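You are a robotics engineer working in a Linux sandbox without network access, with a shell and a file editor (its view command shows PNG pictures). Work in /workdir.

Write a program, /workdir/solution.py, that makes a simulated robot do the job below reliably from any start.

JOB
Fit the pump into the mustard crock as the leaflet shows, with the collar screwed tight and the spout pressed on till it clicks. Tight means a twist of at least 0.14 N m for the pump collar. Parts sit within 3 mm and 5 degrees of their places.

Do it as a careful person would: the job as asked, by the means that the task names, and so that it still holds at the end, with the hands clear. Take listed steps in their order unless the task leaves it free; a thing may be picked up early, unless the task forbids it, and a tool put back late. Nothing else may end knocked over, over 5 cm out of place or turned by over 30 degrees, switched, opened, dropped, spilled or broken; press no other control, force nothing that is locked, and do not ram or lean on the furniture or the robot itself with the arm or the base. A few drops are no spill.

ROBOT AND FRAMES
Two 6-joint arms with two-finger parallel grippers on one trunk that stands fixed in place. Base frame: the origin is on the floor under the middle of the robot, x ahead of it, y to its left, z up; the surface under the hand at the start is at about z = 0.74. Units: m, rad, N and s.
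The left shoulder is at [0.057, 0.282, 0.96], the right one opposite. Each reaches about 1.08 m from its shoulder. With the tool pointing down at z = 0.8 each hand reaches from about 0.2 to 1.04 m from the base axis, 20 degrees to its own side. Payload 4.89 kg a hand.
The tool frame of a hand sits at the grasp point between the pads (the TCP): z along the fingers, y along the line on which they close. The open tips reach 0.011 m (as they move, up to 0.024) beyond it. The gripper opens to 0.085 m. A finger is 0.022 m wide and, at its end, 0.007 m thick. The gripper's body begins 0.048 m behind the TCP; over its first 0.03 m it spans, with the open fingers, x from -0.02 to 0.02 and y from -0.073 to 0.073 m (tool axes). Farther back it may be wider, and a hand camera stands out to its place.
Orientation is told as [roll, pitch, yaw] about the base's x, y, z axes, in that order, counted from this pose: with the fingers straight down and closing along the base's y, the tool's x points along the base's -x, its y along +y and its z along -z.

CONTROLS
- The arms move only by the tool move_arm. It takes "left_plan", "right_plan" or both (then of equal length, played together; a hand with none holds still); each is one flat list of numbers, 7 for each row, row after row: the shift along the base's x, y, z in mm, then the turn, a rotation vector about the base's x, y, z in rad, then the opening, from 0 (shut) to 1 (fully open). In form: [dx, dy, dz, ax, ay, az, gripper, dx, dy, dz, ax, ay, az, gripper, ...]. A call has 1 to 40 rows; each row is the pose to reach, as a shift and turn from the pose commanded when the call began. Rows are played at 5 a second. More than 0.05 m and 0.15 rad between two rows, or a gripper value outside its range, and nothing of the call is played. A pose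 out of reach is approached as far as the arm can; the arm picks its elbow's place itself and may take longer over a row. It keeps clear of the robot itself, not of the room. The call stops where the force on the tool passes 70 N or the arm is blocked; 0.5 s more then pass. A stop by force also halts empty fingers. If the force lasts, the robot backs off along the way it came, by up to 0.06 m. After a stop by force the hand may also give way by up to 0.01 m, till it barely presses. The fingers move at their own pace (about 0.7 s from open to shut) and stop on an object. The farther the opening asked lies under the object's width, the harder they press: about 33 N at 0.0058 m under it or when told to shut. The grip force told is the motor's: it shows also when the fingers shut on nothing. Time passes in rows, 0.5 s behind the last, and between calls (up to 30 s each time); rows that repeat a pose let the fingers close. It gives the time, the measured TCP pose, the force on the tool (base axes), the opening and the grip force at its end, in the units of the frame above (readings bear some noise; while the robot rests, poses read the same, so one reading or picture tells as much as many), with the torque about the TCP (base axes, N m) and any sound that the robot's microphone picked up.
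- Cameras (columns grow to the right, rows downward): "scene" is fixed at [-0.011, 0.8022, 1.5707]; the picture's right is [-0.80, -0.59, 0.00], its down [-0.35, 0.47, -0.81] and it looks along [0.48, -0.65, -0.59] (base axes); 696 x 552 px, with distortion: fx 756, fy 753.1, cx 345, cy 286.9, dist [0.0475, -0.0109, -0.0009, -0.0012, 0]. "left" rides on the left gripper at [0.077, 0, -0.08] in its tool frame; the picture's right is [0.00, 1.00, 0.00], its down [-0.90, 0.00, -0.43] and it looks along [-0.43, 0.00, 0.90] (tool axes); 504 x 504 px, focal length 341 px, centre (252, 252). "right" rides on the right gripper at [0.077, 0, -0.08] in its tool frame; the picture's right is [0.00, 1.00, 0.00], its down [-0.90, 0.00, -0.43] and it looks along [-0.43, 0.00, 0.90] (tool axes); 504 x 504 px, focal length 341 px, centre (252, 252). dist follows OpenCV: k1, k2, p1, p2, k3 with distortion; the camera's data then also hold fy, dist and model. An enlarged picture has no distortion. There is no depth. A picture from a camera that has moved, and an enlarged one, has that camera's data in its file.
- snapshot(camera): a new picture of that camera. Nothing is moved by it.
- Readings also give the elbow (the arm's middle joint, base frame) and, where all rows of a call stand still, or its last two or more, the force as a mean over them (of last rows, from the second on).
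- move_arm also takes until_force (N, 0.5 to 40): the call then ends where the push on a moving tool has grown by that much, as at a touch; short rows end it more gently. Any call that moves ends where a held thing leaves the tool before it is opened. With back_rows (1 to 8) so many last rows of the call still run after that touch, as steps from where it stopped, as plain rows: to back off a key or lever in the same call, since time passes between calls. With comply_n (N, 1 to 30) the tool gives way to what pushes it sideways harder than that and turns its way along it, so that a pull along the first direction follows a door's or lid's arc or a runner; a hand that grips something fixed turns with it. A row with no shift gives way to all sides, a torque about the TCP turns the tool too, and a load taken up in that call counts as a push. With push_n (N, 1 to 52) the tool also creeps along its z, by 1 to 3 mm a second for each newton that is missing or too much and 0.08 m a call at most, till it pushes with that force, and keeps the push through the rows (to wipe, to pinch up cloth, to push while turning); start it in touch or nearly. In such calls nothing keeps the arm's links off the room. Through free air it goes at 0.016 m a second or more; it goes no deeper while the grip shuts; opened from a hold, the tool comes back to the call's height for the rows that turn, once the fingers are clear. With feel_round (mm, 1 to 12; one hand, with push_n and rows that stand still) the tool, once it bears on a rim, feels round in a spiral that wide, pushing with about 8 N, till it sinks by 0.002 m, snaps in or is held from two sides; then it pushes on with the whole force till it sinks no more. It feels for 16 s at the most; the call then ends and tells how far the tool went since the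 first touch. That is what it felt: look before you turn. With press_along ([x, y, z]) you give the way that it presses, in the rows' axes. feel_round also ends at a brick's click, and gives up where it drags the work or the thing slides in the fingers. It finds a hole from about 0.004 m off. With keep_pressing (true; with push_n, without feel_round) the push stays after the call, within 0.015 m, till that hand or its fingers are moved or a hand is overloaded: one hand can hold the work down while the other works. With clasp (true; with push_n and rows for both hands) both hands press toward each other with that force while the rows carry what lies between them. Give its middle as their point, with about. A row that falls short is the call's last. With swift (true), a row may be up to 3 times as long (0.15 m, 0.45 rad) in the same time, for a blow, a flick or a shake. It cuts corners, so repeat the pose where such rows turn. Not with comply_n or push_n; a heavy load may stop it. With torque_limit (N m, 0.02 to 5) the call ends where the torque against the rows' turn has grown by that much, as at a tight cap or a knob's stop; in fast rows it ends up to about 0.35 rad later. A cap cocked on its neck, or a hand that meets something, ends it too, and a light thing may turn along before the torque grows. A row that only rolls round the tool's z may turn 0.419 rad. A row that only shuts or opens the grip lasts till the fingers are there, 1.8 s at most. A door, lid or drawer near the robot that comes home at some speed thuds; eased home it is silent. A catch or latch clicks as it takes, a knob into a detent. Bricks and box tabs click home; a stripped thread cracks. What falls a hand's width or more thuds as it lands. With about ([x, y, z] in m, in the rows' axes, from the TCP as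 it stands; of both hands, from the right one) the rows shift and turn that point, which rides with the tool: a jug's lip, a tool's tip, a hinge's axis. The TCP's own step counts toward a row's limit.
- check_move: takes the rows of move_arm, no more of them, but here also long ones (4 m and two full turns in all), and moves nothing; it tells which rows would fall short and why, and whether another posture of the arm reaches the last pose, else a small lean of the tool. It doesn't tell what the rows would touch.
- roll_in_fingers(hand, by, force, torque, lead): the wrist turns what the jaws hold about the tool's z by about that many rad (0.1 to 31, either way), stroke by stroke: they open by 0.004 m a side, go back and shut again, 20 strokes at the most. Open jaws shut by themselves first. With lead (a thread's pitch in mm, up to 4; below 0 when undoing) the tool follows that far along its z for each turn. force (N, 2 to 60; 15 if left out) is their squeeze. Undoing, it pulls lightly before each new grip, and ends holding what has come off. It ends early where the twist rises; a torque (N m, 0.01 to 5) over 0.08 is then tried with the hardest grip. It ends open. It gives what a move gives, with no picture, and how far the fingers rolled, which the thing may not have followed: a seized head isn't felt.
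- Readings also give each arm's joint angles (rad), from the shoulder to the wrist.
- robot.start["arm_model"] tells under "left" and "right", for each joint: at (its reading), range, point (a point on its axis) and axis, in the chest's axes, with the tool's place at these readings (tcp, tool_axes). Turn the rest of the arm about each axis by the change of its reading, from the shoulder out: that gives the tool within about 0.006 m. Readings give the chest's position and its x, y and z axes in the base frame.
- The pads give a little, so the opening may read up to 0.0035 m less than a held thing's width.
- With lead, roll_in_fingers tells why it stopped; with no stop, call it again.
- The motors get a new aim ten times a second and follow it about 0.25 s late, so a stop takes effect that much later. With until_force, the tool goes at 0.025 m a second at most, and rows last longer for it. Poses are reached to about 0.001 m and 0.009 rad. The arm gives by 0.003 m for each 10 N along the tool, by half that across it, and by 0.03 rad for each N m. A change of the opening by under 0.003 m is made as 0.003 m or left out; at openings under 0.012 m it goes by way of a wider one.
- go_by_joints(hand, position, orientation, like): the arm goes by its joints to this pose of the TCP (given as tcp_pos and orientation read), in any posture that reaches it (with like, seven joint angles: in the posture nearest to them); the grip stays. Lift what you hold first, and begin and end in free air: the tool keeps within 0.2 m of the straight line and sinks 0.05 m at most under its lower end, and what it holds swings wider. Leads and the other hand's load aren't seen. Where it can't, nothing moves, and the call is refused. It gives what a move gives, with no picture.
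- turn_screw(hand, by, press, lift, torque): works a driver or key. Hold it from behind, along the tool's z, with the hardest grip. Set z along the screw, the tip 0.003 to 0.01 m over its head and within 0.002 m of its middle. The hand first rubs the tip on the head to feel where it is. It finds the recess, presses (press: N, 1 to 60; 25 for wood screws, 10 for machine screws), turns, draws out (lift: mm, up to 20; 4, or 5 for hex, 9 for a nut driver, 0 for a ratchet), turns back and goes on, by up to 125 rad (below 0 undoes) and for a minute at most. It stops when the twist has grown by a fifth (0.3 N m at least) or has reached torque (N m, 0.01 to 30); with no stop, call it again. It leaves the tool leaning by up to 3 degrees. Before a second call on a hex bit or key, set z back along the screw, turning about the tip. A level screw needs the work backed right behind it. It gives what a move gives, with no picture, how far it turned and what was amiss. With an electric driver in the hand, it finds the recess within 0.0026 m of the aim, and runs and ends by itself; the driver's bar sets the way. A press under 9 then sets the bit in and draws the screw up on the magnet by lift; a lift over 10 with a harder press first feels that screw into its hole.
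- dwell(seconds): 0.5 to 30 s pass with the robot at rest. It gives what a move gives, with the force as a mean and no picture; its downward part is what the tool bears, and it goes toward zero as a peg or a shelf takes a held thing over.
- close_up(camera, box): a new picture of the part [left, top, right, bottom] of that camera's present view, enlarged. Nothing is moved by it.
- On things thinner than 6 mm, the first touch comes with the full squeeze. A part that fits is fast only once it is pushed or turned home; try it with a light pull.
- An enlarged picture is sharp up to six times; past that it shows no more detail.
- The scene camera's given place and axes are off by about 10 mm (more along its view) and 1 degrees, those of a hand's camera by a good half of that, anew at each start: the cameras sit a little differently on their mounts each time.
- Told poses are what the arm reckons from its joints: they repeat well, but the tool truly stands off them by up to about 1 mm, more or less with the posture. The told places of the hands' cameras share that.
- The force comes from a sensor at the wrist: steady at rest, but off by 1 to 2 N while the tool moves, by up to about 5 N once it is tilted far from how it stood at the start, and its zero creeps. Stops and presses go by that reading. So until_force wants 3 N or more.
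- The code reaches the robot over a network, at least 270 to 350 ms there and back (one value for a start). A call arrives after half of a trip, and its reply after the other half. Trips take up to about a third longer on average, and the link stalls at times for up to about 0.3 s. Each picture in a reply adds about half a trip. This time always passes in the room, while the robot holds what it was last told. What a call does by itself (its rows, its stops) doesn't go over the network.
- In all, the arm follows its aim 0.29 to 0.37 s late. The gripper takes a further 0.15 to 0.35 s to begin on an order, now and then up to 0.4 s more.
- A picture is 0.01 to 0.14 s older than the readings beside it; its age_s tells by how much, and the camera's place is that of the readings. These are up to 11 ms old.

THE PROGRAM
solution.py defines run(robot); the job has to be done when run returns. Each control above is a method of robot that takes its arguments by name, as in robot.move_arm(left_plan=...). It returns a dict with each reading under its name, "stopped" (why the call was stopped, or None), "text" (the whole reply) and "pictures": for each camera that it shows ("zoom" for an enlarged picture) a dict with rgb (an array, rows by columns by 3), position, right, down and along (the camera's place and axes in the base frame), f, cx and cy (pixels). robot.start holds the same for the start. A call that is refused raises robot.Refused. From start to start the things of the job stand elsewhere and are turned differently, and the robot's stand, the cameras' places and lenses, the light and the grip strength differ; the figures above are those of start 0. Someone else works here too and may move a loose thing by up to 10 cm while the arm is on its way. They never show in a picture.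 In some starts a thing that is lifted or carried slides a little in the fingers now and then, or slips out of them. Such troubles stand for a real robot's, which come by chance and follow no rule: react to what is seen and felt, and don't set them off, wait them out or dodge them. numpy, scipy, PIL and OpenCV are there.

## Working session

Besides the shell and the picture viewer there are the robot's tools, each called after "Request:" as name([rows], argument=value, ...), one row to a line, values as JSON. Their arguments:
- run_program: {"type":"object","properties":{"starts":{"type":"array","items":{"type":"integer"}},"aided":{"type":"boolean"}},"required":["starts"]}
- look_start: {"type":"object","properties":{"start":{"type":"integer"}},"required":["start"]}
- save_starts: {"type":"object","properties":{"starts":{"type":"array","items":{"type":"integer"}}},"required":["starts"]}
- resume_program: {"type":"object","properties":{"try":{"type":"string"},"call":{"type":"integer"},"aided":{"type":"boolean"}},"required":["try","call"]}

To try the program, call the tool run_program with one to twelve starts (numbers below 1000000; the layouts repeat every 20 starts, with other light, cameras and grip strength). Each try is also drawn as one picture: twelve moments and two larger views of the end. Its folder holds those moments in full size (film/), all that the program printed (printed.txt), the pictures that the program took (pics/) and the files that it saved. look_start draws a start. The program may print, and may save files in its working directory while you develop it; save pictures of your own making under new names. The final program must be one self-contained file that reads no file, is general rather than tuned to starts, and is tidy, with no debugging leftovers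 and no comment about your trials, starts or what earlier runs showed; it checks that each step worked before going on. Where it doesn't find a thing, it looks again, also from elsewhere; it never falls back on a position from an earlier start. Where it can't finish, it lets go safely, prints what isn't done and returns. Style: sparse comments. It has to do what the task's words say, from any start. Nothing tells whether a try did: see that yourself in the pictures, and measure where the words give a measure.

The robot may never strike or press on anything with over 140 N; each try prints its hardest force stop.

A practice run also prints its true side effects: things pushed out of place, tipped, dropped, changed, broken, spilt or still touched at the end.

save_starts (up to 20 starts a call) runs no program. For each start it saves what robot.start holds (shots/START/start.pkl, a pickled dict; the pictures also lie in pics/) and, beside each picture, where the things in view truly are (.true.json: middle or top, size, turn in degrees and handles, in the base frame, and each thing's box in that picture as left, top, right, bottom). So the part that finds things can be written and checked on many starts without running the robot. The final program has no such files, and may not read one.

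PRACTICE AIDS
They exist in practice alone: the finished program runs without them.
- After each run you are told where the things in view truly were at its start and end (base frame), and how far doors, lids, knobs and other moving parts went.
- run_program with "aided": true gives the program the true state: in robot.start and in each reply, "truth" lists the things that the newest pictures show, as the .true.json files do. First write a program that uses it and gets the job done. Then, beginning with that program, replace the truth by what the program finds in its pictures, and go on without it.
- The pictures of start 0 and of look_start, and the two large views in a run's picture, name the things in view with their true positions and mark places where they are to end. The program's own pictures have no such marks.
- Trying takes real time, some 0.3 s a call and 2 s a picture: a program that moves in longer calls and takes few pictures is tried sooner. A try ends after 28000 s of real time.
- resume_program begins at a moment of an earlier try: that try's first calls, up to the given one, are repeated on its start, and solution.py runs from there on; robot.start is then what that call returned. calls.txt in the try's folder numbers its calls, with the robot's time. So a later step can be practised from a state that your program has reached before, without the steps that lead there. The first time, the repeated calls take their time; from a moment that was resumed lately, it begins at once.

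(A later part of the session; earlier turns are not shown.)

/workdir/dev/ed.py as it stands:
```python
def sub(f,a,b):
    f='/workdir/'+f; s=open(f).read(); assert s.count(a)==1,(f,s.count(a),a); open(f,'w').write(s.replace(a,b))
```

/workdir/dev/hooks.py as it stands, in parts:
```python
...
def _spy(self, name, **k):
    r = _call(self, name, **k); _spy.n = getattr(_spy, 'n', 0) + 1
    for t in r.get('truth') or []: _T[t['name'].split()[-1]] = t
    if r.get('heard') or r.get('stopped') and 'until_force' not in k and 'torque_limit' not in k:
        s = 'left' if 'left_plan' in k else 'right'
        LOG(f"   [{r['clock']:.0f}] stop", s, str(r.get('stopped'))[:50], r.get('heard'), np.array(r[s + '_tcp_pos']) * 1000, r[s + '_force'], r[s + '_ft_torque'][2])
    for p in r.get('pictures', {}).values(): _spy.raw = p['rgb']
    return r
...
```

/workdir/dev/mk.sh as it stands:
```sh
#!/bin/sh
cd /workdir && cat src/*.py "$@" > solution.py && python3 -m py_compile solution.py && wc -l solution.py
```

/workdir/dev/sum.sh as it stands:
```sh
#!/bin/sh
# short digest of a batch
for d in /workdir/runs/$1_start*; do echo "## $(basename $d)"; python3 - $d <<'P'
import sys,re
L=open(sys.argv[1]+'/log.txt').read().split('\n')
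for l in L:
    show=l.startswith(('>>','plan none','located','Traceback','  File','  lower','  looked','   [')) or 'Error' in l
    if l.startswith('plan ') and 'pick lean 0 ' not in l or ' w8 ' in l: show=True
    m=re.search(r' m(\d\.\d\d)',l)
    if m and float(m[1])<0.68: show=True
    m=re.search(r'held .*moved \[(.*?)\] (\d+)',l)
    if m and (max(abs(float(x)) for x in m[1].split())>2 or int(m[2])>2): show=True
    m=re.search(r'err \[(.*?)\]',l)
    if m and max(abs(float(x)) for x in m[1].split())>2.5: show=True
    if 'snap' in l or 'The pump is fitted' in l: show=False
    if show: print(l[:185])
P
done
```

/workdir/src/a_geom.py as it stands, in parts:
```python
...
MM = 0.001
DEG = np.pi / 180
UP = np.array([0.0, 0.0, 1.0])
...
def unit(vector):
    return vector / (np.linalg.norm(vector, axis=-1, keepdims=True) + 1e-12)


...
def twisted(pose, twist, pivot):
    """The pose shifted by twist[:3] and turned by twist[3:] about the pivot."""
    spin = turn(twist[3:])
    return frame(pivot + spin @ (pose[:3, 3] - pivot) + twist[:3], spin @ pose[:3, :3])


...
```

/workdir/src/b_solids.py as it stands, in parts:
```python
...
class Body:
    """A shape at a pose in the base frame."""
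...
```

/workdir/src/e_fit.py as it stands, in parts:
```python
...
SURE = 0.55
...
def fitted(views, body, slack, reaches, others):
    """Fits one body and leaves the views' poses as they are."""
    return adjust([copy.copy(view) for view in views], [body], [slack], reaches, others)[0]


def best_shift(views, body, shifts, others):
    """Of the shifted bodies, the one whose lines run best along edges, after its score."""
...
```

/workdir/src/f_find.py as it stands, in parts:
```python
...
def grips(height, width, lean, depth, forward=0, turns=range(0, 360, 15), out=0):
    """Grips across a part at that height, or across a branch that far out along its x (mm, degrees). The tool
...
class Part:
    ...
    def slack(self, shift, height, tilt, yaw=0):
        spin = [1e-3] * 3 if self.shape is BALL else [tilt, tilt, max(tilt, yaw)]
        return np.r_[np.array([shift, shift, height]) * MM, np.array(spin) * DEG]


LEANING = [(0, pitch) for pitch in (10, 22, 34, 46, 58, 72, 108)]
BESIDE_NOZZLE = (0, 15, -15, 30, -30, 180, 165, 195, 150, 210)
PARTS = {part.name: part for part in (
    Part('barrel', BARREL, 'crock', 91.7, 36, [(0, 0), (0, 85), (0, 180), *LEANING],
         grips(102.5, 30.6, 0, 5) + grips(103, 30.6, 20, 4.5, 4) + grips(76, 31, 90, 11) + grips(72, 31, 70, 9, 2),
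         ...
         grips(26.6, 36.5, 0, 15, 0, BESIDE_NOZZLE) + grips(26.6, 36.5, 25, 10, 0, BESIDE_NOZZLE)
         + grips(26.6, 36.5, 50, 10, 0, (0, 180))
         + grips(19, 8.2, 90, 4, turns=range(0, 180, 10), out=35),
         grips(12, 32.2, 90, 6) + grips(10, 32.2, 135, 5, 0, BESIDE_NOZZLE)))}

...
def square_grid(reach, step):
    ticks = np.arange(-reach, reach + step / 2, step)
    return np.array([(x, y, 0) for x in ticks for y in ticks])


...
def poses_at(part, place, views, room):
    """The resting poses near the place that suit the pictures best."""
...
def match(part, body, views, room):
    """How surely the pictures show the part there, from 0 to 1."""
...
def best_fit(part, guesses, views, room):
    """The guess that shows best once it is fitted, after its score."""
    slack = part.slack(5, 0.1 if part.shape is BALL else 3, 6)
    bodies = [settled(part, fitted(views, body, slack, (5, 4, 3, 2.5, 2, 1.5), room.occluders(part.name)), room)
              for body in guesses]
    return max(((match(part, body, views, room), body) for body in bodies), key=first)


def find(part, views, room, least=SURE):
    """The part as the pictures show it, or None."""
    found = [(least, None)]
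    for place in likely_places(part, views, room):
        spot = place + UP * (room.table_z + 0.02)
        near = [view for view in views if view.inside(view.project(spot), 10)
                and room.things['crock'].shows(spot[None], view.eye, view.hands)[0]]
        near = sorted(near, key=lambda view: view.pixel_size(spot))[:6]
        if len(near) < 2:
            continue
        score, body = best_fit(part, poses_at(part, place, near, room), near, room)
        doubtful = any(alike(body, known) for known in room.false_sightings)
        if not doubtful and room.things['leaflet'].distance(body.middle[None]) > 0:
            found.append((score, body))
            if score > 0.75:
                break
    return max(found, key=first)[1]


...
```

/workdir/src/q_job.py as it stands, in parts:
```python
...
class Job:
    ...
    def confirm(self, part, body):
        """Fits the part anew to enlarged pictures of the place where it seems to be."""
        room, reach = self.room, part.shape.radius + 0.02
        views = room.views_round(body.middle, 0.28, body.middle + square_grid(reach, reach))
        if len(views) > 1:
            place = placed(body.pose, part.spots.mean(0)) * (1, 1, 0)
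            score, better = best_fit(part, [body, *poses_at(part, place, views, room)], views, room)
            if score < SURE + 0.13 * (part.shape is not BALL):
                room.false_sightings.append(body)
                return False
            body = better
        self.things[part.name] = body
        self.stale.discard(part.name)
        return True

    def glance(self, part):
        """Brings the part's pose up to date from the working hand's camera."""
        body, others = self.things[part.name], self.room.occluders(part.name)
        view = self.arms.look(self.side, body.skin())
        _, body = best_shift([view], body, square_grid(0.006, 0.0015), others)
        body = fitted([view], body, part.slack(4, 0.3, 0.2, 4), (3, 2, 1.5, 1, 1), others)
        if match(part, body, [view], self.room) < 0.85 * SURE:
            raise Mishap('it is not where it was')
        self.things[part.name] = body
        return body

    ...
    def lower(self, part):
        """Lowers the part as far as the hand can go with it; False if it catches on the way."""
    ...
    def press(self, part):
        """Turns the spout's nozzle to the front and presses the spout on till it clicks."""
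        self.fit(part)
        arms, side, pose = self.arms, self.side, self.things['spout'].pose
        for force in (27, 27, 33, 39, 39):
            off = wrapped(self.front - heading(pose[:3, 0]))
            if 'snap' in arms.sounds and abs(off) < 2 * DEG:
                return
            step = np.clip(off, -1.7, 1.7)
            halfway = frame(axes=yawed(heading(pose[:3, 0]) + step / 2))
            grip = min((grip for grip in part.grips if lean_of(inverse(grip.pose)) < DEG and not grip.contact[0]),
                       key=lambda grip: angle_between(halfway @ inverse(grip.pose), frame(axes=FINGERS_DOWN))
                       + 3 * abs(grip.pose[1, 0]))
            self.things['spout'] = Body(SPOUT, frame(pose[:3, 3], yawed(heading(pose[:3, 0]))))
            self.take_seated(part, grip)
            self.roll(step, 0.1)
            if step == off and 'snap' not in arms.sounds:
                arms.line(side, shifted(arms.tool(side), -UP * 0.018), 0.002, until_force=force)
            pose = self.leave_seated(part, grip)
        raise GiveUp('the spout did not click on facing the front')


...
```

```bash
cd /workdir; grep -h "snap" runs/02[3-6]_start*/log.txt | cut -c1-200; cat dev/tp.py; cat dev/tg.py; cat dev/lib.py
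```

```text
   [509] stop right stopped in row 10 (right hand): the force on the t snap [593.1 -15.6 940.6] [1.0, 0.4, 1.0] -0.01
   [686] stop right stopped in row 10 (right hand): the force on the t snap [591.6 -14.8 940.3] [0.6, 0.9, 1.8] 0.01
   [507] stop right None snap [593.   86.1 936.7] [-0.5, -1.4, 25.6] 0.03
   [491] stop right None snap [594.1 -16.1 936.3] [-1.7, -1.2, 25.3] 0.02
   [500] stop right stopped in row 10 (right hand): the force on the t snap [642.7 -65.  939. ] [0.1, 0.0, 1.0] 0.02
   [671] stop right stopped in row 10 (right hand): the force on the t snap [642.7  35.6 940.2] [-0.9, -0.3, 1.6] 0.0
   [495] stop right stopped in row 10 (right hand): the force on the t snap [593.7 -14.2 940.4] [-0.3, 0.0, 0.7] 0.0
   [504] stop right stopped in row 10 (right hand): the force on the t snap [593.  -15.7 939.8] [0.2, -0.8, 1.0] 0.03
   [583] stop right stopped in row 10 (right hand): the force on the t snap [643.7 -65.  941.2] [-0.3, 0.3, 0.9] 0.01
   [493] stop right None snap [643.1  36.  935.3] [-1.8, -0.6, 23.6] -0.06
   [532] stop left stopped in row 10 (left hand): the force on the to snap [592.1 -65.9 940.5] [0.6, 0.2, 0.8] -0.01
   [518] stop right None snap [593.  -16.1 936.5] [-1.2, -0.9, 25.5] 0.0
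   [908] stop right stopped in row 10 (right hand): the force on the t snap [642.1 -65.6 940.2] [-0.7, 0.5, 1.9] 0.02
   [1428] stop right None snap [642.7  36.4 936.6] [-1.7, -2.5, 26.2] 0.03
   [1300] stop right stopped in row 10 (right hand): the force on the t snap [593.6 -15.6 941. ] [-0.8, -0.3, 1.9] 0.01
   [3500] stop right stopped in row 10 (right hand): the force on the t snap [593.2 -14.5 940.8] [0.4, 1.3, 1.9] -0.01
   [1649] stop left stopped in row 10 (left hand): the force on the to snap [593.4 -15.8 940.7] [0.7, -1.0, 1.2] 0.03
   [933] stop right None snap [593.3  84.1 936.1] [-2.8, 0.9, 24.5] 0.01
   [1097] stop right stopped in row 10 (right hand): the force on the t snap [593.3 -15.7 941.3] [0.4, 0.2, 2.4] 0.02
   [2005] stop right stopped in row 10 (right hand): the force on the t snap [642.8 -64.8 940.5] [-0.8, -0.8, 1.0] -0.01
   [2475] stop right stopped in row 10 (right hand): the force on the t snap [592.1 -65.9 940.3] [0.8, 1.5, 0.3] 0.03
exec(open('/workdir/dev/lib.py').read())
class R: 
    start=None
def fake(D,room):
    S=pickle.load(open('/workdir/shots/0/start.pkl','rb')); r=R(); r.start=S; a=Arms(r); a.in_reach=lambda *x:True; room.arms=a
D,V,room=load3('/workdir/runs/022_start15/find05.pkl'); fake(D,room)
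rng=np.random.default_rng(0)
for n,tilt in (('barrel',85),('plunger',94.3),('collar',180),('collar',117),('collar',90),('spout',180),('spout',86),('ball',0),('barrel',180),('plunger',180)):
    part=PARTS[n]; res=''
    D,V,room=load3('/workdir/runs/022_start15/find05.pkl'); fake(D,room); keep=None
    for m in PARTS:
        if m==n: break
        if m=='ball': room.things.pop(m)
        else: room.things[m]=Body(SHN[m],frame(seat_of(PARTS[m],room)))
    t0=time.time()
    while len(res)<14:
        ax=yawed(rng.uniform(0,6.28))@turn([tilt*DEG,0,0])
        p=placed(room.things['board'].pose,(rng.uniform(-0.1,0.1),rng.uniform(0,0.2)*(1 if n in('barrel','plunger','ball') else -1),0))
        b=Body(part.shape,frame(p-UP*(part.shape.skin@ax[2]).min()-ax@part.shape.middle*(1,1,0),ax))
        if min(x.distance(b.skin()) for x in room.bodies(n,'board'))<0: continue
        room.things[n]=b
        res+='D' if plan_picking(part,np.pi,room) else 'l' if plan_laying(part,room)[0] else '-'
    print(n,tilt,res,f'{time.time()-t0:.0f}s',flush=True)
    room.things.pop(n)
    if keep: room.things[n]=keep
exec(open('/workdir/dev/lib.py').read())
D,V,room0=load3('/workdir/runs/022_start15/find05.pkl')
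rng=np.random.default_rng(0)
for n,tilt in (('barrel',85),('plunger',94.3),('collar',0),('collar',180),('spout',0),('spout',86),('ball',0),('plunger',0),('barrel',0)):
    if sys.argv[1:] and n not in sys.argv[1:]: continue
    part=PARTS[n]; room=copy.copy(room0); room.things=dict(room0.things)
    for m in PARTS:
        if m==n: break
        if m=='ball': room.things.pop(m)
        else: room.things[m]=Body(SHN[m],frame(seat_of(PARTS[m],room)))
    N=0; bad=[]
    while N<60:
        ax=yawed(rng.uniform(0,6.28))@turn([tilt*DEG,0,0])
        p=placed(room.things['board'].pose,(rng.uniform(-0.1,0.1),rng.uniform(0,0.22)*(1 if n in('barrel','plunger','ball') else -1),0))
        b=Body(part.shape,frame(p-UP*(part.shape.skin@ax[2]).min()-ax@part.shape.middle*(1,1,0),ax))
        ds={k:x.distance(b.skin()) for k,x in room.things.items() if k not in(n,'board')}
        if min(ds.values())<0: continue
        room.things[n]=b; N+=1
        if not ranked_grips(part,part.grips+part.spare_grips,room): bad.append(' '.join(f'{k[:3]}{d*1000:.0f}' for k,d in ds.items() if d<0.045))
    print(n,tilt,len(bad),bad,flush=True)
import glob,pickle,sys,time
for _f in sorted(glob.glob('/workdir/src/*.py')):
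    exec(compile(open(_f).read(),_f,'exec'))
OPEN=hand_shape(0.085)
def load(f):
    D=pickle.load(open(f,'rb'))
    V=[]
    for p in D['views']:
        v=View(p,p['side'],p['tool'],MOUNT,[Body(OPEN,p['tool'])]); v.tag=p['tag']; v.raw=p['rgb']; V.append(v)
    return D,V
def draw(v,bodies,others=(),scale=1,crop=None,gamma=1.0,size=None,flip=True):
    im=np.clip((getattr(v,'raw',v.rgb)/255.)**gamma*255,0,255).astype(np.uint8)[:,:,::-1]
    x0=y0=0
    if crop is not None:
        c=v.project(bodies[0].middle); h=int(crop/v.pixel_size(bodies[0].middle))
        x0,y0=int(c[0])-h,int(c[1])-h
        im=cv2.warpAffine(np.ascontiguousarray(im),np.float32([[1,0,-x0],[0,1,-y0]]),(2*h,2*h))
    if size: scale=size/im.shape[0]
    im=cv2.resize(im,(int(round(im.shape[1]*scale)),int(round(im.shape[0]*scale))),interpolation=cv2.INTER_CUBIC)
    for b in bodies:
        _,px,_,o=v.lines(b,[x for x in list(bodies)+list(others) if x is not b])
        for p,oo in zip(px,o):
            q=((p-[x0,y0]+0.5)*scale-0.5)*16
            cv2.circle(im,(int(q[0]),int(q[1])),14,(0,255,0) if oo else (255,0,255),-1,cv2.LINE_AA,4)
    return im[::-1,::-1].copy() if flip else im
def sheet(ims,nc,f='/tmp/a.png'):
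    h,w=ims[0].shape[:2]; nr=(len(ims)+nc-1)//nc; W=np.zeros((nr*h,nc*w,3),np.uint8)
    for i,im in enumerate(ims): W[(i//nc)*h:(i//nc+1)*h,(i%nc)*w:(i%nc+1)*w]=cv2.resize(im,(w,h))
    cv2.imwrite(f,W)
np.set_printoptions(precision=2,suppress=True,linewidth=200)
SH={'pump barrel':BARREL,'valve ball':BALL,'pump plunger':PLUNGER,'pump collar':COLLAR,'pump spout':SPOUT}
def load2(f):
    D=pickle.load(open(f,'rb')); V=[]
    for p in D['views']:
        v=View(p,p['side'],p['tool'],D['mounts'][p['side']],[Body(hand_shape(round(g,3)),t) for g,t in p['hands']]); v.raw=p['rgb']
        if 'pose' in p: v.pose=p['pose']
        V.append(v)
    room=Room(None); room.set_board(D['things']['board']); room.things['crock']=Body(CROCK,D['things']['crock'])
    room.table_z=room.things['crock'].pose[2,3]-0.012
    return D,V,room
def truebody(t):
    sh=SH[t['name']]; y=(t['yaw']-90)*DEG; P=np.array([*t['centre'][:2],t['foot_top_z'][0]])
    if sh is SPOUT: P-=0.0235*np.array([np.cos(y),np.sin(y),0])
    return Body(sh,frame(P,yawed(y)))
SETS=sorted(glob.glob('/workdir/runs/01[23]_start*/data.pkl'))
SHN={'barrel':BARREL,'ball':BALL,'plunger':PLUNGER,'collar':COLLAR,'spout':SPOUT}
def load3(f):
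    D,V,room=load2(f)
    for n,p in D['things'].items():
        if n in SHN: room.things[n]=Body(SHN[n],p)
    return D,V,room
```

```bash
cd /workdir; ls runs/026_start342 | grep -v "^o[0-9]" | head -30; cat runs/026_start342/printed.txt | tail -20; grep -n "stop" runs/026_start342/log.txt | cut -c1-220
```

```text
calls.txt
film
film.png
find04.pkl
find05.pkl
find06.pkl
find07.pkl
find08.pkl
find09.pkl
find10.pkl
find11.pkl
find12.pkl
find13.pkl
find14.pkl
find15.pkl
find16.pkl
find17.pkl
find18.pkl
find19.pkl
find20.pkl
find21.pkl
find22.pkl
log.txt
pics
printed.txt
solution.py
barrel: it slipped out of the fingers
plunger: it slipped out of the fingers
collar: it slipped out of the fingers
spout: it slipped out of the fingers
spout: it does not show in the hand as it should
spout: it has to be laid down for another grip
spout: it does not show in the hand as it should
spout: it has to be laid down for another grip
spout: it has to be laid down for another grip
The pump is fitted.
37:   [332] stop left None thud [540.2  71.4 959.8] [0.7, 0.0, -0.1] 0.01
56:   [501] stop right None thud [ 620.1 -156.3  897.7] [-0.1, -0.7, 0.7] -0.01
156:   [1649] stop left stopped in row 10 (left hand): the force on the to snap [593.4 -15.8 940.7] [0.7, -1.0, 1.2] 0.03
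```

```bash
cd /workdir; cat > /tmp/e1.py <<'E'
exec(open('/workdir/dev/ed.py').read())
sub('src/f_find.py',"""         + grips(26.6, 36.5, 50, 10, 0, (0, 180))
         + grips(19, 8.2, 90, 4, turns=range(0, 180, 10), out=35),
         grips(12, 32.2, 90, 6) + grips(10, 32.2, 135, 5, 0, BESIDE_NOZZLE)))}""",
"""         + grips(26.6, 36.5, 50, 10, 0, (0, 180)) + grips(8, 32.2, 90, 9, -6, UNDER_NOZZLE)
         + grips(19, 8.2, 90, 4, turns=range(0, 180, 10), out=35),
         grips(12, 32.2, 90, 6, 0, BESIDE_NOZZLE) + grips(10, 32.2, 135, 5, 0, BESIDE_NOZZLE)))}""")
sub('src/f_find.py',"""BESIDE_NOZZLE = (0, 15, -15, 30, -30, 180, 165, 195, 150, 210)
""","""BESIDE_NOZZLE = (0, 15, -15, 30, -30, 180, 165, 195, 150, 210)
UNDER_NOZZLE = (90, 75, 105, 60, 120, 270, 255, 285, 240, 300)
""")
sub('src/q_job.py',"""        _, body = best_shift([view], body, square_grid(0.006, 0.0015), others)
        body = fitted([view], body, part.slack(4, 0.3, 0.2, 4), (3, 2, 1.5, 1, 1), others)
        if match(part, body, [view], self.room) < 0.85 * SURE:
""","""        guesses = body, best_shift([view], body, square_grid(0.006, 0.0015), others)[1]
        bodies = [fitted([view], guess, part.slack(4, 0.3, 0.2, 4), (3, 2, 1.5, 1, 1), others) for guess in guesses]
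        score, body = max(((match(part, body, [view], self.room), body) for body in bodies), key=first)
        if score < 0.85 * SURE:
""")
sub('src/q_job.py',"""            score, better = best_fit(part, [body, *poses_at(part, place, views, room)], views, room)
""","""            _, better = best_fit(part, [body, *poses_at(part, place, views, room)], views, room)
            score, better = best_fit(part, rocked(better), views, room)
""")
sub('src/f_find.py',"""def find(part, views""","""def rocked(body):
    \"\"\"The body, and the same tipped a little either way and set a little higher or lower.\"\"\"
    axis = unit(np.cross(UP, body.pose[:3, 2]))
    twists = [np.r_[0, 0, rise * MM, axis * angle * DEG] for rise, angle in ((0, 0), (0, 6), (0, -6), (7, 0), (-7, 0))]
    return [Body(body.shape, twisted(body.pose, twist, body.middle)) for twist in twists]


def find(part, views""")
sub('src/q_job.py',"-UP * 0.018), 0.002, until_force=force)","-UP * 0.018), 0.001, until_force=force)")
E
python3 /tmp/e1.py; sed -i "s/str(r.get('stopped'))\[:50\]/str(r.get('stopped'))[:150]/" dev/hooks.py; dev/mk.sh dev/hooks.py; OMP_NUM_THREADS=1 timeout 500 python3 dev/tg.py spout
```

```text
1775 solution.py
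spout 0 0 []
spout 86 1 ['lea31 cro7']
```

Request:
run_program(starts=[409,411,417,429,431,437,400,401,402,403,404,405], aided=true)

```text
start 409: the program ran to its end; ended at 535 s after 261 calls; force stops 0; side effects: none; picture: runs/027_start409/film.png
truly, at the start (base frame, m): pump barrel middle [0.675, 0.277, 0.805], turned -81.0 degrees; valve ball middle [0.532, 0.175, 0.767], turned -90.0 degrees; pump plunger middle [0.478, -0.041, 0.798], turned -87.0 degrees; pump collar middle [0.688, -0.164, 0.769], turned 144.0 degrees; pump spout middle [0.445, -0.177, 0.752], turned -70.0 degrees; mustard crock middle [0.592, 0.035, 0.809], turned -90.0 degrees; blue prep board middle [0.592, 0.035, 0.771], turned -90.0 degrees; mustard pump leaflet middle [0.861, 0.019, 0.873], turned -90.0 degrees
truly, at the end (base frame, m): pump barrel middle [0.592, 0.035, 0.828], turned -83.0 degrees; valve ball middle [0.592, 0.035, 0.81], turned -141.0 degrees; pump plunger middle [0.592, 0.035, 0.873], turned -87.0 degrees; pump collar middle [0.592, 0.035, 0.872], turned 152.0 degrees; pump spout middle [0.568, 0.035, 0.92], turned -90.0 degrees
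The pump is fitted.

start 411: the program ran to its end; ended at 1101 s after 547 calls; force stops 0; side effects: none; picture: runs/027_start411/film.png
truly, at the start (base frame, m): pump barrel middle [0.646, 0.193, 0.805], turned -130.0 degrees; valve ball middle [0.532, 0.075, 0.767], turned -90.0 degrees; pump plunger middle [0.513, 0.153, 0.798], turned -96.0 degrees; pump collar middle [0.684, -0.267, 0.769], turned 84.0 degrees; pump spout middle [0.43, -0.001, 0.752], turned -96.0 degrees; mustard crock middle [0.592, -0.065, 0.809], turned -90.0 degrees; mustard pump leaflet middle [0.863, -0.072, 0.873], turned -88.0 degrees; blue prep board middle [0.592, -0.065, 0.771], turned -90.0 degrees
truly, at the end (base frame, m): pump barrel middle [0.591, -0.065, 0.828], turned -131.0 degrees; valve ball middle [0.591, -0.065, 0.81], turned -96.0 degrees; pump plunger middle [0.591, -0.065, 0.873], turned -96.0 degrees; pump collar middle [0.592, -0.065, 0.872], turned 92.0 degrees; pump spout middle [0.568, -0.065, 0.92], turned -90.0 degrees
ball: it does not show in the hand as it should
ball: it does not show in the hand as it should
ball: it does not show in the hand as it should
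ball: it does not show in the hand as it should
The pump is fitted.

start 417: the program ran to its end; ended at 562 s after 261 calls; force stops 0; side effects: none; picture: runs/027_start417/film.png
truly, at the start (base frame, m): pump barrel middle [0.626, 0.157, 0.805], turned -122.0 degrees; valve ball middle [0.532, 0.075, 0.767], turned -90.0 degrees; pump plunger middle [0.479, 0.049, 0.798], turned 166.0 degrees; pump collar middle [0.579, -0.253, 0.769], turned -26.0 degrees; pump spout middle [0.437, -0.058, 0.752], turned -110.0 degrees; mustard crock middle [0.592, -0.065, 0.809], turned -90.0 degrees; blue prep board middle [0.592, -0.065, 0.771], turned -90.0 degrees; mustard pump leaflet middle [0.864, -0.063, 0.873], turned -87.0 degrees
truly, at the end (base frame, m): pump barrel middle [0.593, -0.066, 0.828], turned -122.0 degrees; valve ball middle [0.593, -0.066, 0.81], turned -74.0 degrees; pump plunger middle [0.593, -0.066, 0.873], turned 166.0 degrees; pump collar middle [0.593, -0.065, 0.872], turned -17.0 degrees; pump spout middle [0.569, -0.066, 0.92], turned -90.0 degrees
The pump is fitted.

start 429: the program ran to its end; ended at 534 s after 261 calls; force stops 0; side effects: none; picture: runs/027_start429/film.png
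truly, at the start (base frame, m): pump barrel middle [0.675, 0.277, 0.805], turned -81.0 degrees; valve ball middle [0.532, 0.175, 0.767], turned -90.0 degrees; pump plunger middle [0.478, -0.041, 0.798], turned -87.0 degrees; pump collar middle [0.688, -0.164, 0.769], turned 144.0 degrees; pump spout middle [0.445, -0.177, 0.752], turned -70.0 degrees; mustard crock middle [0.592, 0.035, 0.809], turned -90.0 degrees; blue prep board middle [0.592, 0.035, 0.771], turned -90.0 degrees
truly, at the end (base frame, m): pump barrel middle [0.593, 0.035, 0.828], turned -81.0 degrees; valve ball middle [0.593, 0.035, 0.81], turned -16.0 degrees; pump plunger middle [0.592, 0.035, 0.873], turned -87.0 degrees; pump collar middle [0.592, 0.035, 0.872], turned 153.0 degrees; pump spout middle [0.569, 0.035, 0.92], turned -90.0 degrees
The pump is fitted.

start 431: the program ran to its end; ended at 928 s after 481 calls; force stops 0; side effects: none; picture: runs/027_start431/film.png
truly, at the start (base frame, m): pump barrel middle [0.646, 0.193, 0.805], turned -131.0 degrees; valve ball middle [0.532, 0.075, 0.767], turned -90.0 degrees; pump plunger middle [0.513, 0.153, 0.798], turned -96.0 degrees; pump collar middle [0.684, -0.267, 0.769], turned 84.0 degrees; pump spout middle [0.43, -0.001, 0.752], turned -96.0 degrees; mustard crock middle [0.592, -0.065, 0.809], turned -90.0 degrees; blue prep board middle [0.592, -0.065, 0.771], turned -90.0 degrees; mustard pump leaflet middle [0.863, -0.073, 0.873], turned -88.0 degrees
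truly, at the end (base frame, m): pump barrel middle [0.592, -0.066, 0.828], turned -131.0 degrees; valve ball middle [0.592, -0.066, 0.81], turned -141.0 degrees; pump plunger middle [0.592, -0.065, 0.873], turned -96.0 degrees; pump collar middle [0.593, -0.066, 0.872], turned 93.0 degrees; pump spout middle [0.569, -0.065, 0.92], turned -90.0 degrees
barrel: it does not show in the hand as it should
barrel: it does not show in the hand as it should
barrel: it does not show in the hand as it should
The pump is fitted.

start 437: the program ran to its end; ended at 555 s after 261 calls; force stops 0; side effects: none; picture: runs/027_start437/film.png
truly, at the start (base frame, m): pump barrel middle [0.626, 0.157, 0.805], turned -122.0 degrees; valve ball middle [0.532, 0.075, 0.767], turned -90.0 degrees; pump plunger middle [0.479, 0.049, 0.798], turned 167.0 degrees; pump collar middle [0.579, -0.253, 0.769], turned -26.0 degrees; pump spout middle [0.438, -0.058, 0.752], turned -110.0 degrees; mustard crock middle [0.592, -0.065, 0.809], turned -90.0 degrees; blue prep board middle [0.592, -0.065, 0.771], turned -90.0 degrees
truly, at the end (base frame, m): pump barrel middle [0.592, -0.065, 0.828], turned -120.0 degrees; valve ball middle [0.592, -0.065, 0.81], turned -83.0 degrees; pump plunger middle [0.592, -0.065, 0.873], turned 166.0 degrees; pump collar middle [0.592, -0.065, 0.872], turned -20.0 degrees; pump spout middle [0.569, -0.065, 0.92], turned -90.0 degrees
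The pump is fitted.

start 400: the program ran to its end; ended at 540 s after 261 calls; force stops 0; side effects: none; picture: runs/027_start400/film.png
truly, at the start (base frame, m): pump barrel middle [0.657, 0.18, 0.805], turned 132.0 degrees; valve ball middle [0.532, 0.125, 0.767], turned -90.0 degrees; pump plunger middle [0.526, 0.229, 0.798], turned -143.0 degrees; pump collar middle [0.638, -0.191, 0.769], turned 14.0 degrees; pump spout middle [0.509, -0.211, 0.767], turned 101.0 degrees; mustard crock middle [0.592, -0.015, 0.809], turned -90.0 degrees; blue prep board middle [0.592, -0.015, 0.771], turned -90.0 degrees
truly, at the end (base frame, m): pump barrel middle [0.592, -0.016, 0.828], turned 131.0 degrees; valve ball middle [0.592, -0.016, 0.81], turned -37.0 degrees; pump plunger middle [0.592, -0.016, 0.873], turned -144.0 degrees; pump collar middle [0.592, -0.016, 0.872], turned 20.0 degrees; pump spout middle [0.569, -0.016, 0.92], turned -90.0 degrees
The pump is fitted.

start 401: the program ran to its end; ended at 551 s after 261 calls; force stops 0; side effects: none; picture: runs/027_start401/film.png
truly, at the start (base frame, m): pump barrel middle [0.625, 0.212, 0.805], turned -106.0 degrees; valve ball middle [0.532, 0.125, 0.767], turned -90.0 degrees; pump plunger middle [0.407, 0.148, 0.749], turned 70.0 degrees; pump collar middle [0.667, -0.145, 0.769], turned 16.0 degrees; pump spout middle [0.571, -0.198, 0.767], turned -7.0 degrees; mustard crock middle [0.592, -0.015, 0.809], turned -90.0 degrees; mustard pump leaflet middle [0.834, 0.063, 0.873], turned -92.0 degrees; blue prep board middle [0.592, -0.015, 0.771], turned -90.0 degrees
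truly, at the end (base frame, m): pump barrel middle [0.592, -0.015, 0.828], turned -105.0 degrees; valve ball middle [0.592, -0.015, 0.81], turned -80.0 degrees; pump plunger middle [0.592, -0.015, 0.873], turned -132.0 degrees; pump collar middle [0.592, -0.015, 0.872], turned 25.0 degrees; pump spout middle [0.568, -0.015, 0.92], turned -90.0 degrees
The pump is fitted.

start 402: the program ran to its end; ended at 544 s after 259 calls; force stops 0; side effects: none; picture: runs/027_start402/film.png
truly, at the start (base frame, m): pump barrel middle [0.623, 0.262, 0.793], turned 62.0 degrees; valve ball middle [0.532, 0.125, 0.767], turned -90.0 degrees; pump plunger middle [0.483, 0.165, 0.798], turned -34.0 degrees; pump collar middle [0.643, -0.266, 0.769], turned -114.0 degrees; pump spout middle [0.539, -0.206, 0.767], turned 163.0 degrees; mustard crock middle [0.592, -0.015, 0.809], turned -90.0 degrees; blue prep board middle [0.592, -0.015, 0.771], turned -90.0 degrees
truly, at the end (base frame, m): pump barrel middle [0.592, -0.016, 0.828], turned 60.0 degrees; valve ball middle [0.592, -0.016, 0.81], turned -68.0 degrees; pump plunger middle [0.592, -0.016, 0.873], turned -34.0 degrees; pump collar middle [0.592, -0.015, 0.872], turned -106.0 degrees; pump spout middle [0.568, -0.016, 0.92], turned -90.0 degrees
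The pump is fitted.

start 403: the program ran to its end; ended at 606 s after 311 calls; force stops 0; side effects: none; picture: runs/027_start403/film.png
truly, at the start (base frame, m): pump barrel middle [0.691, 0.03, 0.805], turned 41.0 degrees; valve ball middle [0.532, 0.025, 0.767], turned -90.0 degrees; pump plunger middle [0.539, 0.138, 0.798], turned -131.0 degrees; pump collar middle [0.631, -0.326, 0.769], turned 65.0 degrees; pump spout middle [0.485, -0.263, 0.767], turned -113.0 degrees; mustard crock middle [0.592, -0.115, 0.809], turned -90.0 degrees; blue prep board middle [0.592, -0.115, 0.771], turned -90.0 degrees
truly, at the end (base frame, m): pump plunger middle [0.592, -0.116, 0.873], turned -132.0 degrees; pump collar middle [0.592, -0.115, 0.872], turned 64.0 degrees; pump spout middle [0.569, -0.116, 0.92], turned -90.0 degrees
spout: it is not where it was
The pump is fitted.

start 404: the program ran to its end; ended at 811 s after 422 calls; force stops 0; side effects: none; picture: runs/027_start404/film.png
truly, at the start (base frame, m): pump barrel middle [0.642, 0.207, 0.805], turned -90.0 degrees; valve ball middle [0.582, 0.175, 0.767], turned -90.0 degrees; pump plunger middle [0.536, 0.155, 0.798], turned 54.0 degrees; pump collar middle [0.702, -0.21, 0.769], turned -171.0 degrees; pump spout middle [0.522, -0.182, 0.767], turned -3.0 degrees; mustard crock middle [0.642, 0.035, 0.809], turned -90.0 degrees; blue prep board middle [0.642, 0.035, 0.771], turned -90.0 degrees
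truly, at the end (base frame, m): pump barrel middle [0.642, 0.035, 0.828], turned -90.0 degrees; pump plunger middle [0.642, 0.035, 0.873], turned 56.0 degrees; pump collar middle [0.642, 0.035, 0.872], turned -169.0 degrees; pump spout middle [0.619, 0.035, 0.92], turned -90.0 degrees
barrel: it slipped out of the fingers
barrel: it slipped out of the fingers
plunger: it slipped out of the fingers
The pump is fitted.

start 405: the program ran to its end; ended at 541 s after 262 calls; force stops 0; side effects: none; picture: runs/027_start405/film.png
truly, at the start (base frame, m): pump barrel middle [0.646, 0.226, 0.793], turned 161.0 degrees; valve ball middle [0.582, 0.075, 0.767], turned -90.0 degrees; pump plunger middle [0.46, -0.087, 0.749], turned -93.0 degrees; pump collar middle [0.698, -0.194, 0.769], turned -109.0 degrees; pump spout middle [0.561, -0.2, 0.767], turned -179.0 degrees; mustard crock middle [0.642, -0.065, 0.809], turned -90.0 degrees; blue prep board middle [0.642, -0.065, 0.771], turned -90.0 degrees; mustard pump leaflet middle [0.893, -0.106, 0.873], turned -86.0 degrees
truly, at the end (base frame, m): pump barrel middle [0.642, -0.064, 0.828], turned 160.0 degrees; valve ball middle [0.642, -0.064, 0.81], turned -98.0 degrees; pump plunger middle [0.642, -0.064, 0.873], turned -139.0 degrees; pump collar middle [0.642, -0.065, 0.872], turned -71.0 degrees; pump spout middle [0.618, -0.064, 0.92], turned -90.0 degrees
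The pump is fitted.
```

```bash
cd /workdir; dev/sum.sh 027 | cut -c1-200; grep -h "snap" runs/027_start*/log.txt | cut -c1-240
```

```text
## 027_start400
plan ball left w16 open 36 pick lean 11 x [-1.   0.  -0.2] z [ 0.2  0.  -1. ] place lean 11 2.1s
## 027_start401
plan ball left w16 open 36 pick lean 11 x [-1.   0.  -0.2] z [ 0.2  0.  -1. ] place lean 11 2.1s
plan plunger left w12 open 32 pick lean 4 x [-1.  -0.  -0.1] z [ 0.1  0.  -1. ] place lean 90 0.7s
## 027_start402
plan ball left w16 open 36 pick lean 11 x [-0.9 -0.3  0.2] z [-0.2 -0.  -1. ] place lean 11 1.4s
  measure o37 held spout 2 m0.87 moved [-0.5  0.4 -0.3] 0 off [-0.3  0.2 44.8] err [0.4 0.5 2.6] tilt 0.3/0 yaw -0.4 | guide [0.2 0.1 1.7]  e0.89
  measure o41 seat spout 2 m0.85 moved [-0.3 -0.5  0.9] 1 off [-0.2 -0.2  0.9] err [-0.5 -0.3  2.8] tilt 0.4/0 yaw -0.3 | guide [ 0.1 -0.2  1.7]  e0.84
## 027_start403
  measure o2 held barrel 2 m0.79 moved [-0.4 -2.3 -0.1] 1 off [-0.5 -2.5 44.8] err [-0.2 -0.7 -0.1] tilt 1.2/1 | guide [ 0.3 -0.1  0.1]  e0.83
plan ball left w16 open 36 pick lean 11 x [-1.   0.  -0.2] z [ 0.2  0.  -1. ] place lean 11 2.1s
  glance o35 spout m0.02 e0.02 err [-50.6  66.4  -0.4] tilt 0.0/0 yaw -9.5
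>> spout: it is not where it was
  measure o36 seat spout 2 m0.07 moved [-1.4 -0.3 -2.5] 6 off [-0.8 -0.8 -2.5] err [ 30.3 207.5 153.7] tilt 5.8/0 yaw 15.5 | guide [ 0.   0.3 -0. ]  e0.84
  looked again None err [ 0.1 -0.8  0.1] tilt 0.0/0 ['ball', 'barrel', 'collar', 'plunger']
>> confirm find06 0.86 err [ 0.3 -0.7 -0.4] tilt 0.0/0 yaw 0.2
>> confirm find07 0.87 err [ 0.3 -0.7 -0.4] tilt 0.0/0 yaw 0.2
located spout None err [ 0.3 -0.7 -0.4] tilt 0.0/0 yaw 0.2 [ 539.8 -325.1  766.6]
## 027_start404
   [114] stop left stopped in row 5 (left hand): the held thing left the tool; the commanded pose is now the measured one None [640.1 207.6 897. ] [-0.2, 0.1, -0.3] -0.02
>> barrel: it slipped out of the fingers
  measure o2 seat barrel 2 m0.23 moved [-10.8   1.8  -0.2] 5 off [-10.4   1.3  -0.2] err [  -6.2 -171.1   23.7] tilt 4.9/0 | guide [-0.2  0.6  0.8]  e0.66
  looked again None err [-0.2  0.6  0.8] tilt 0.2/0 []
>> confirm find06 0.79 err [-0.4  0.6  0.8] tilt 0.0/0
>> confirm find07 0.79 err [-0.4  0.6  0.8] tilt 0.0/0
located barrel None err [-0.4  0.6  0.8] tilt 0.0/0 [641.6 207.8 805.9]
   [204] stop left stopped in row 7 (left hand): the held thing left the tool; the commanded pose is now the measured one None [640.4 207.5 923.3] [0.1, 0.2, -0.5] -0.02
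>> barrel: it slipped out of the fingers
  measure o6 seat barrel 2 m0.20 moved [-6.8  3.6 -3.3] 5 off [-7.1  3.  -3.3] err [  -1.7 -173.6   20.7] tilt 4.7/0 | guide [0.5 0.4 0.8]  e0.62
  looked again None err [0.5 0.4 0.8] tilt 0.1/0 []
>> confirm find09 0.81 err [ 0.3 -0.1  0.8] tilt 0.0/0
>> confirm find10 0.81 err [ 0.3 -0.1  0.8] tilt 0.0/0
located barrel None err [ 0.3 -0.1  0.8] tilt 0.0/0 [641.3 210.2 805.9]
plan ball left w16 open 36 pick lean 11 x [-0.9 -0.3  0.2] z [-0.2 -0.  -1. ] place lean 11 1.3s
   [397] stop left stopped in row 7 (left hand): the held thing left the tool; the commanded pose is now the measured one None [535.3 155.1 894.4] [0.2, 0.4, -1.0] -0.02
>> plunger: it slipped out of the fingers
  measure o25 seat plunger 2 m0.23 moved [-11.3  -3.8  13.1] 7 off [-11.1  -3.5  13.1] err [ 100.8 -121.2   88.4] tilt 7.2/0 | guide [-0.2 -0.3  1.1]  e0.67
  looked again None err [-0.2 -0.4  0.8] tilt 0.1/0 ['ball', 'barrel']
>> confirm find12 0.91 err [-0.3 -0.1  0.3] tilt 0.0/0
>> confirm find13 0.91 err [-0.2 -0.1  0.3] tilt 0.0/0
located plunger None err [-0.2 -0.1  0.3] tilt 0.0/0 [535.8 154.9 798.3]
  measure o49 held spout 2 m0.90 moved [1.4 2.1 0.6] 6 off [ 1.8  1.7 45.7] err [0.2 0.  1.3] tilt 5.6/6 yaw 0.1 | guide [ 0.5 -0.3  0.7]  e0.89
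## 027_start405
plan ball left w16 open 36 pick lean 11 x [-1.   0.  -0.2] z [ 0.2  0.  -1. ] place lean 11 2.0s
   [186] stop left None thud [630.5 -64.4 910.1] [-0.3, 1.0, -0.2] -0.05
plan plunger right w12 open 32 pick lean 4 x [-1.   0.  -0.1] z [ 0.1 -0.  -1. ] place lean 90 0.8s
## 027_start409
plan ball left w16 open 36 pick lean 11 x [-1.   0.  -0.2] z [ 0.2  0.  -1. ] place lean 11 2.0s
plan spout right w32 open 52 pick lean 6 x [-1.  -0.   0.1] z [-0.1 -0.1 -1. ] place lean 90 0.5s
## 027_start411
plan ball left w16 open 36 pick lean 11 x [-1.   0.  -0.2] z [ 0.2  0.  -1. ] place lean 11 2.0s
  glance o8 ball m0.63 e0.77 err [-1.2  0.6  0.2] tilt 0.0/0
  glance o9 ball m0.53 e0.70 err [-0.8  0.6  0.2] tilt 0.0/0
  measure o10 held ball 2 m0.53 moved [-0.1 -0.2  1.1] 0 off [ 0.3 -0.7 45.4] err [-1.8  0.2  1.3] tilt 0.2/0 | guide [-1.  -0.1  1.4]  e0.66
>> ball: it does not show in the hand as it should
  looked again None err [-0.2  0.4  0.9] tilt 0.2/0 ['barrel']
>> confirm find06 0.66 err [-0.3  0.4  0.3] tilt 0.0/8
>> confirm find07 0.67 err [-0.5  0.9  0.3] tilt 0.0/8
located ball None err [-0.5  0.9  0.3] tilt 0.0/8 [531.6  75.9 767.3]
plan ball left w16 open 36 pick lean 11 x [-1.   0.  -0.2] z [ 0.2  0.  -1. ] place lean 11 1.7s
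  glance o13 ball m0.62 e0.75 err [-1.2  0.9  0.2] tilt 0.0/8
  glance o14 ball m0.53 e0.74 err [-0.9  0.6  0.2] tilt 0.0/8
  measure o15 held ball 2 m0.52 moved [ 0.1 -0.2 -0. ] 0 off [ 1.3 -0.2 44.5] err [-1.4 -0.4  0.5] tilt 0.5/9 | guide [-0.6 -0.2  1.4]  e0.70
>> ball: it does not show in the hand as it should
  looked again None err [-0.1  0.8  0.9] tilt 0.3/0 ['barrel']
>> confirm find09 0.69 err [-0.2  0.5  0.3] tilt 0.0/9
>> confirm find10 0.69 err [-0.2  0.5  0.3] tilt 0.0/9
located ball None err [-0.2  0.5  0.3] tilt 0.0/9 [531.9  75.5 767.3]
plan ball left w16 open 36 pick lean 11 x [-1.   0.  -0.2] z [ 0.2  0.  -1. ] place lean 11 1.6s
  glance o18 ball m0.61 e0.75 err [-1.6  0.8  0.2] tilt 0.0/9
  glance o19 ball m0.53 e0.74 err [-1.4  0.7  0.2] tilt 0.0/9
  measure o20 held ball 2 m0.53 moved [ 0.3 -0.2  0.7] 0 off [ 1.  -0.2 45.2] err [-0.6 -0.5  1.2] tilt 0.3/9 | guide [-0.5 -0.3  1.4]  e0.74
>> ball: it does not show in the hand as it should
  looked again None err [0.1 0.4 0.9] tilt 0.2/0 ['barrel']
>> confirm find12 0.68 err [-0.3  0.5  0.3] tilt 0.0/15
>> confirm find13 0.68 err [-0.3  0.5  0.3] tilt 0.0/15
located ball None err [-0.3  0.5  0.3] tilt 0.0/15 [531.8  75.5 767.3]
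plan ball left w16 open 36 pick lean 11 x [-1.   0.  -0.2] z [ 0.2  0.  -1. ] place lean 11 1.7s
  glance o23 ball m0.63 e0.75 err [-1.4  0.7  0.2] tilt 0.0/15
  glance o24 ball m0.51 e0.73 err [-1.1  0.3  0.2] tilt 0.0/15
  measure o25 held ball 2 m0.53 moved [ 1.1 -0.3  0.7] 0 off [ 2.4  0.5 45. ] err [-1.3  0.3  1. ] tilt 0.1/14 | guide [-0.6 -0.2  1.4]  e0.72
>> ball: it does not show in the hand as it should
  looked again None err [-0.1  0.4  0.9] tilt 0.2/0 ['barrel']
>> confirm find15 0.68 err [-0.3  0.5  0.3] tilt 0.0/26
>> confirm find16 0.68 err [-0.5  1.1  0.3] tilt 0.0/26
located ball None err [-0.5  1.1  0.3] tilt 0.0/26 [531.6  76.1 767.3]
plan ball left w16 open 36 pick lean 11 x [-1.   0.  -0.2] z [ 0.2  0.  -1. ] place lean 11 1.7s
  glance o28 ball m0.60 e0.72 err [-1.5  0.7  0.2] tilt 0.0/26
  glance o29 ball m0.53 e0.65 err [-1.1  0.5  0.2] tilt 0.0/26
  measure o30 held ball 2 m0.55 moved [ 0.4 -0.3  0. ] 0 off [ 1.5  0.1 44.4] err [-1.1 -0.2  1.4] tilt 0.1/26 | guide [-0.4 -0.3  1.4]  e0.73
  measure o32 held ball 2 m0.55 moved [0.1 0.1 0. ] 0 off [-0.2  0.7  7.4] err [-0.9  0.3  1.3] tilt 0.1/26 | guide [-0.7 -0.3  1.4]  e0.63
plan spout left w32 open 52 pick lean 6 x [-1.  -0.2  0.1] z [-0.1  0.1 -1. ] place lean 90 0.6s
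## 027_start417
plan ball left w16 open 36 pick lean 11 x [-1.   0.  -0.2] z [ 0.2  0.  -1. ] place lean 11 1.6s
  glance o8 ball m0.66 e0.68 err [-0.2 -0.1  0.1] tilt 0.0/0
plan spout left w32 open 52 pick lean 5 x [-1.   0.   0.1] z [-0.1  0.1 -1. ] place lean 90 0.5s
## 027_start429
plan ball left w16 open 36 pick lean 11 x [-1.   0.  -0.2] z [ 0.2  0.  -1. ] place lean 11 2.0s
  glance o8 ball m0.64 e0.68 err [-1.7  0.5 -0.5] tilt 0.0/0
  measure o10 held ball 2 m0.67 moved [ 0.4 -0.3  0.7] 0 off [ 1.7  0.4 45.1] err [-1.4  0.6  0.2] tilt 0.1/5 | guide [-1.1  0.2 -0.5]  e0.76
  measure o12 held ball 2 m0.67 moved [ 0.5  0.2 -0.1] 0 off [-0.2 -0.5  6.6] err [-0.1 -0.2 -0.3] tilt 0.1/5 | guide [-0.9  0.4 -0.5]  e0.77
plan spout right w32 open 52 pick lean 6 x [-1.  -0.   0.1] z [-0.1 -0.1 -1. ] place lean 90 0.5s
## 027_start431
  measure o4 held barrel 2 m0.54 moved [-14.9   0.1 -15. ] 13 off [-15.5  -0.5  -8.5] err [ -2.5  -0.4 -14.4] tilt 13.2/0 | guide [0.9 0.1 1.5]  e0.77
>> barrel: it does not show in the hand as it should
  measure o6 seat barrel 2 m0.17 moved [-0.9 -3.5 -6.8] 3 off [-0.5 -3.5 -6.8] err [ -54.3 -260.1   17.9] tilt 2.5/0 | guide [0.5 0.7 1.5]  e0.70
  looked again None err [0.5 0.7 1.5] tilt 0.4/0 []
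>> confirm find06 0.77 err [-0.1  0.6  1.5] tilt 0.0/0
>> confirm find07 0.78 err [0.2 0.4 1.5] tilt 0.0/0
located barrel None err [0.2 0.4 1.5] tilt 0.0/0 [645.2 194.6 806.6]
  measure o12 held barrel 2 m0.53 moved [-15.1   1.2 -15.3] 14 off [-15.3   1.   -8.5] err [ -2.2   0.5 -15.5] tilt 13.5/0 | guide [0.8 0.3 1.5]  e0.72
>> barrel: it does not show in the hand as it should
  measure o14 seat barrel 2 m0.18 moved [-1.7 -6.3 -7. ] 4 off [-1.1 -5.8 -7. ] err [ -54.4 -263.1   17.6] tilt 3.7/0 | guide [0.4 0.5 1.5]  e0.69
  looked again None err [0.4 0.5 1.5] tilt 0.3/0 []
>> confirm find09 0.77 err [-0.6 -0.   1.5] tilt 0.0/0
>> confirm find10 0.77 err [-0.6  0.   1.5] tilt 0.0/0
located barrel None err [-0.6  0.   1.5] tilt 0.0/0 [644.5 196.2 806.6]
  measure o20 held barrel 2 m0.54 moved [-14.9   1.  -15.3] 14 off [-15.4   0.7  -8.3] err [ -2.3   0.2 -15.4] tilt 13.5/0 | guide [0.7 0.  1.5]  e0.75
>> barrel: it does not show in the hand as it should
  measure o22 seat barrel 2 m0.24 moved [ -1.9 -18.4  -7.9] 11 off [ -1.4 -18.6  -7.9] err [ -53.7 -269.    15.9] tilt 10.9/0 | guide [0.4 0.8 1.5]  e0.69
  looked again None err [0.4 0.8 1.5] tilt 0.3/0 []
>> confirm find12 0.78 err [-0.1  0.6  1.5] tilt 0.0/0
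>> confirm find13 0.78 err [-0.1  0.6  1.5] tilt 0.0/0
located barrel None err [-0.1  0.6  1.5] tilt 0.0/0 [644.9 196.9 806.6]
plan ball left w16 open 36 pick lean 11 x [-1.   0.  -0.2] z [ 0.2  0.  -1. ] place lean 11 1.7s
  measure o34 held ball 2 m0.68 moved [-0.3 -0.2  2. ] 0 off [ 0.2 -0.6 47.4] err [-1.1 -0.6  2.8] tilt 0.4/4 | guide [-0.1  0.1  1.8]  e0.74
plan spout left w32 open 52 pick lean 5 x [-1.  -0.2  0.1] z [-0.1  0.1 -1. ] place lean 90 0.6s
## 027_start437
plan ball left w16 open 36 pick lean 11 x [-1.   0.  -0.2] z [ 0.2  0.  -1. ] place lean 11 1.6s
  glance o8 ball m0.67 e0.70 err [-1.3  0.   0. ] tilt 0.0/0
plan spout left w32 open 52 pick lean 5 x [-1.   0.   0.1] z [-0.   0.1 -1. ] place lean 90 0.5s
   [520] stop right stopped in row 18 (right hand): the force on the tool changed by as much as was asked; the commanded pose now lies on the row's line, as far along as  snap [593.5 -15.4 940.2] [-0.8, 0.3, 1.9] -0.01
   [529] stop right None snap [593.4 -14.4 937.3] [-0.6, -1.4, 26.6] 0.0
   [524] stop right stopped in row 18 (right hand): the force on the tool changed by as much as was asked; the commanded pose now lies on the row's line, as far along as  snap [592.4 -15.7 940.7] [0.3, 0.6, 1.2] 0.01
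   [587] stop right stopped in row 16 (right hand): the force on the tool changed by as much as was asked; the commanded pose now lies on the row's line, as far along as  snap [ 593.4 -116.3  940.2] [-0.9, 1.4, 2.5] 0.01
   [790] stop right None snap [643.3  34.8 937.5] [-3.7, -1.0, 26.4] 0.03
   [521] stop right stopped in row 17 (right hand): the force on the tool changed by as much as was asked; the commanded pose now lies on the row's line, as far along as  snap [643.1 -63.7 940. ] [0.0, -0.3, 1.1] 0.0
   [516] stop right stopped in row 18 (right hand): the force on the tool changed by as much as was asked; the commanded pose now lies on the row's line, as far along as  snap [593.   35.4 939.8] [-0.4, -0.2, 1.5] 0.01
   [1080] stop left stopped in row 18 (left hand): the force on the tool changed by as much as was asked; the commanded pose now lies on the row's line, as far along as t snap [592.  -64.6 940.5] [0.7, 0.1, 0.7] -0.03
   [541] stop left stopped in row 18 (left hand): the force on the tool changed by as much as was asked; the commanded pose now lies on the row's line, as far along as t snap [594.7 -66.  940.1] [0.4, 0.2, 1.7] 0.0
   [514] stop right stopped in row 17 (right hand): the force on the tool changed by as much as was asked; the commanded pose now lies on the row's line, as far along as  snap [593.2  35.5 939.8] [0.5, 0.2, 1.3] 0.0
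   [908] stop left stopped in row 18 (left hand): the force on the tool changed by as much as was asked; the commanded pose now lies on the row's line, as far along as t snap [593.4 -65.7 941.8] [1.3, -0.9, 0.9] 0.0
   [534] stop left stopped in row 17 (left hand): the force on the tool changed by as much as was asked; the commanded pose now lies on the row's line, as far along as t snap [592.9 -64.6 940.6] [0.2, -0.3, 1.6] 0.04
```

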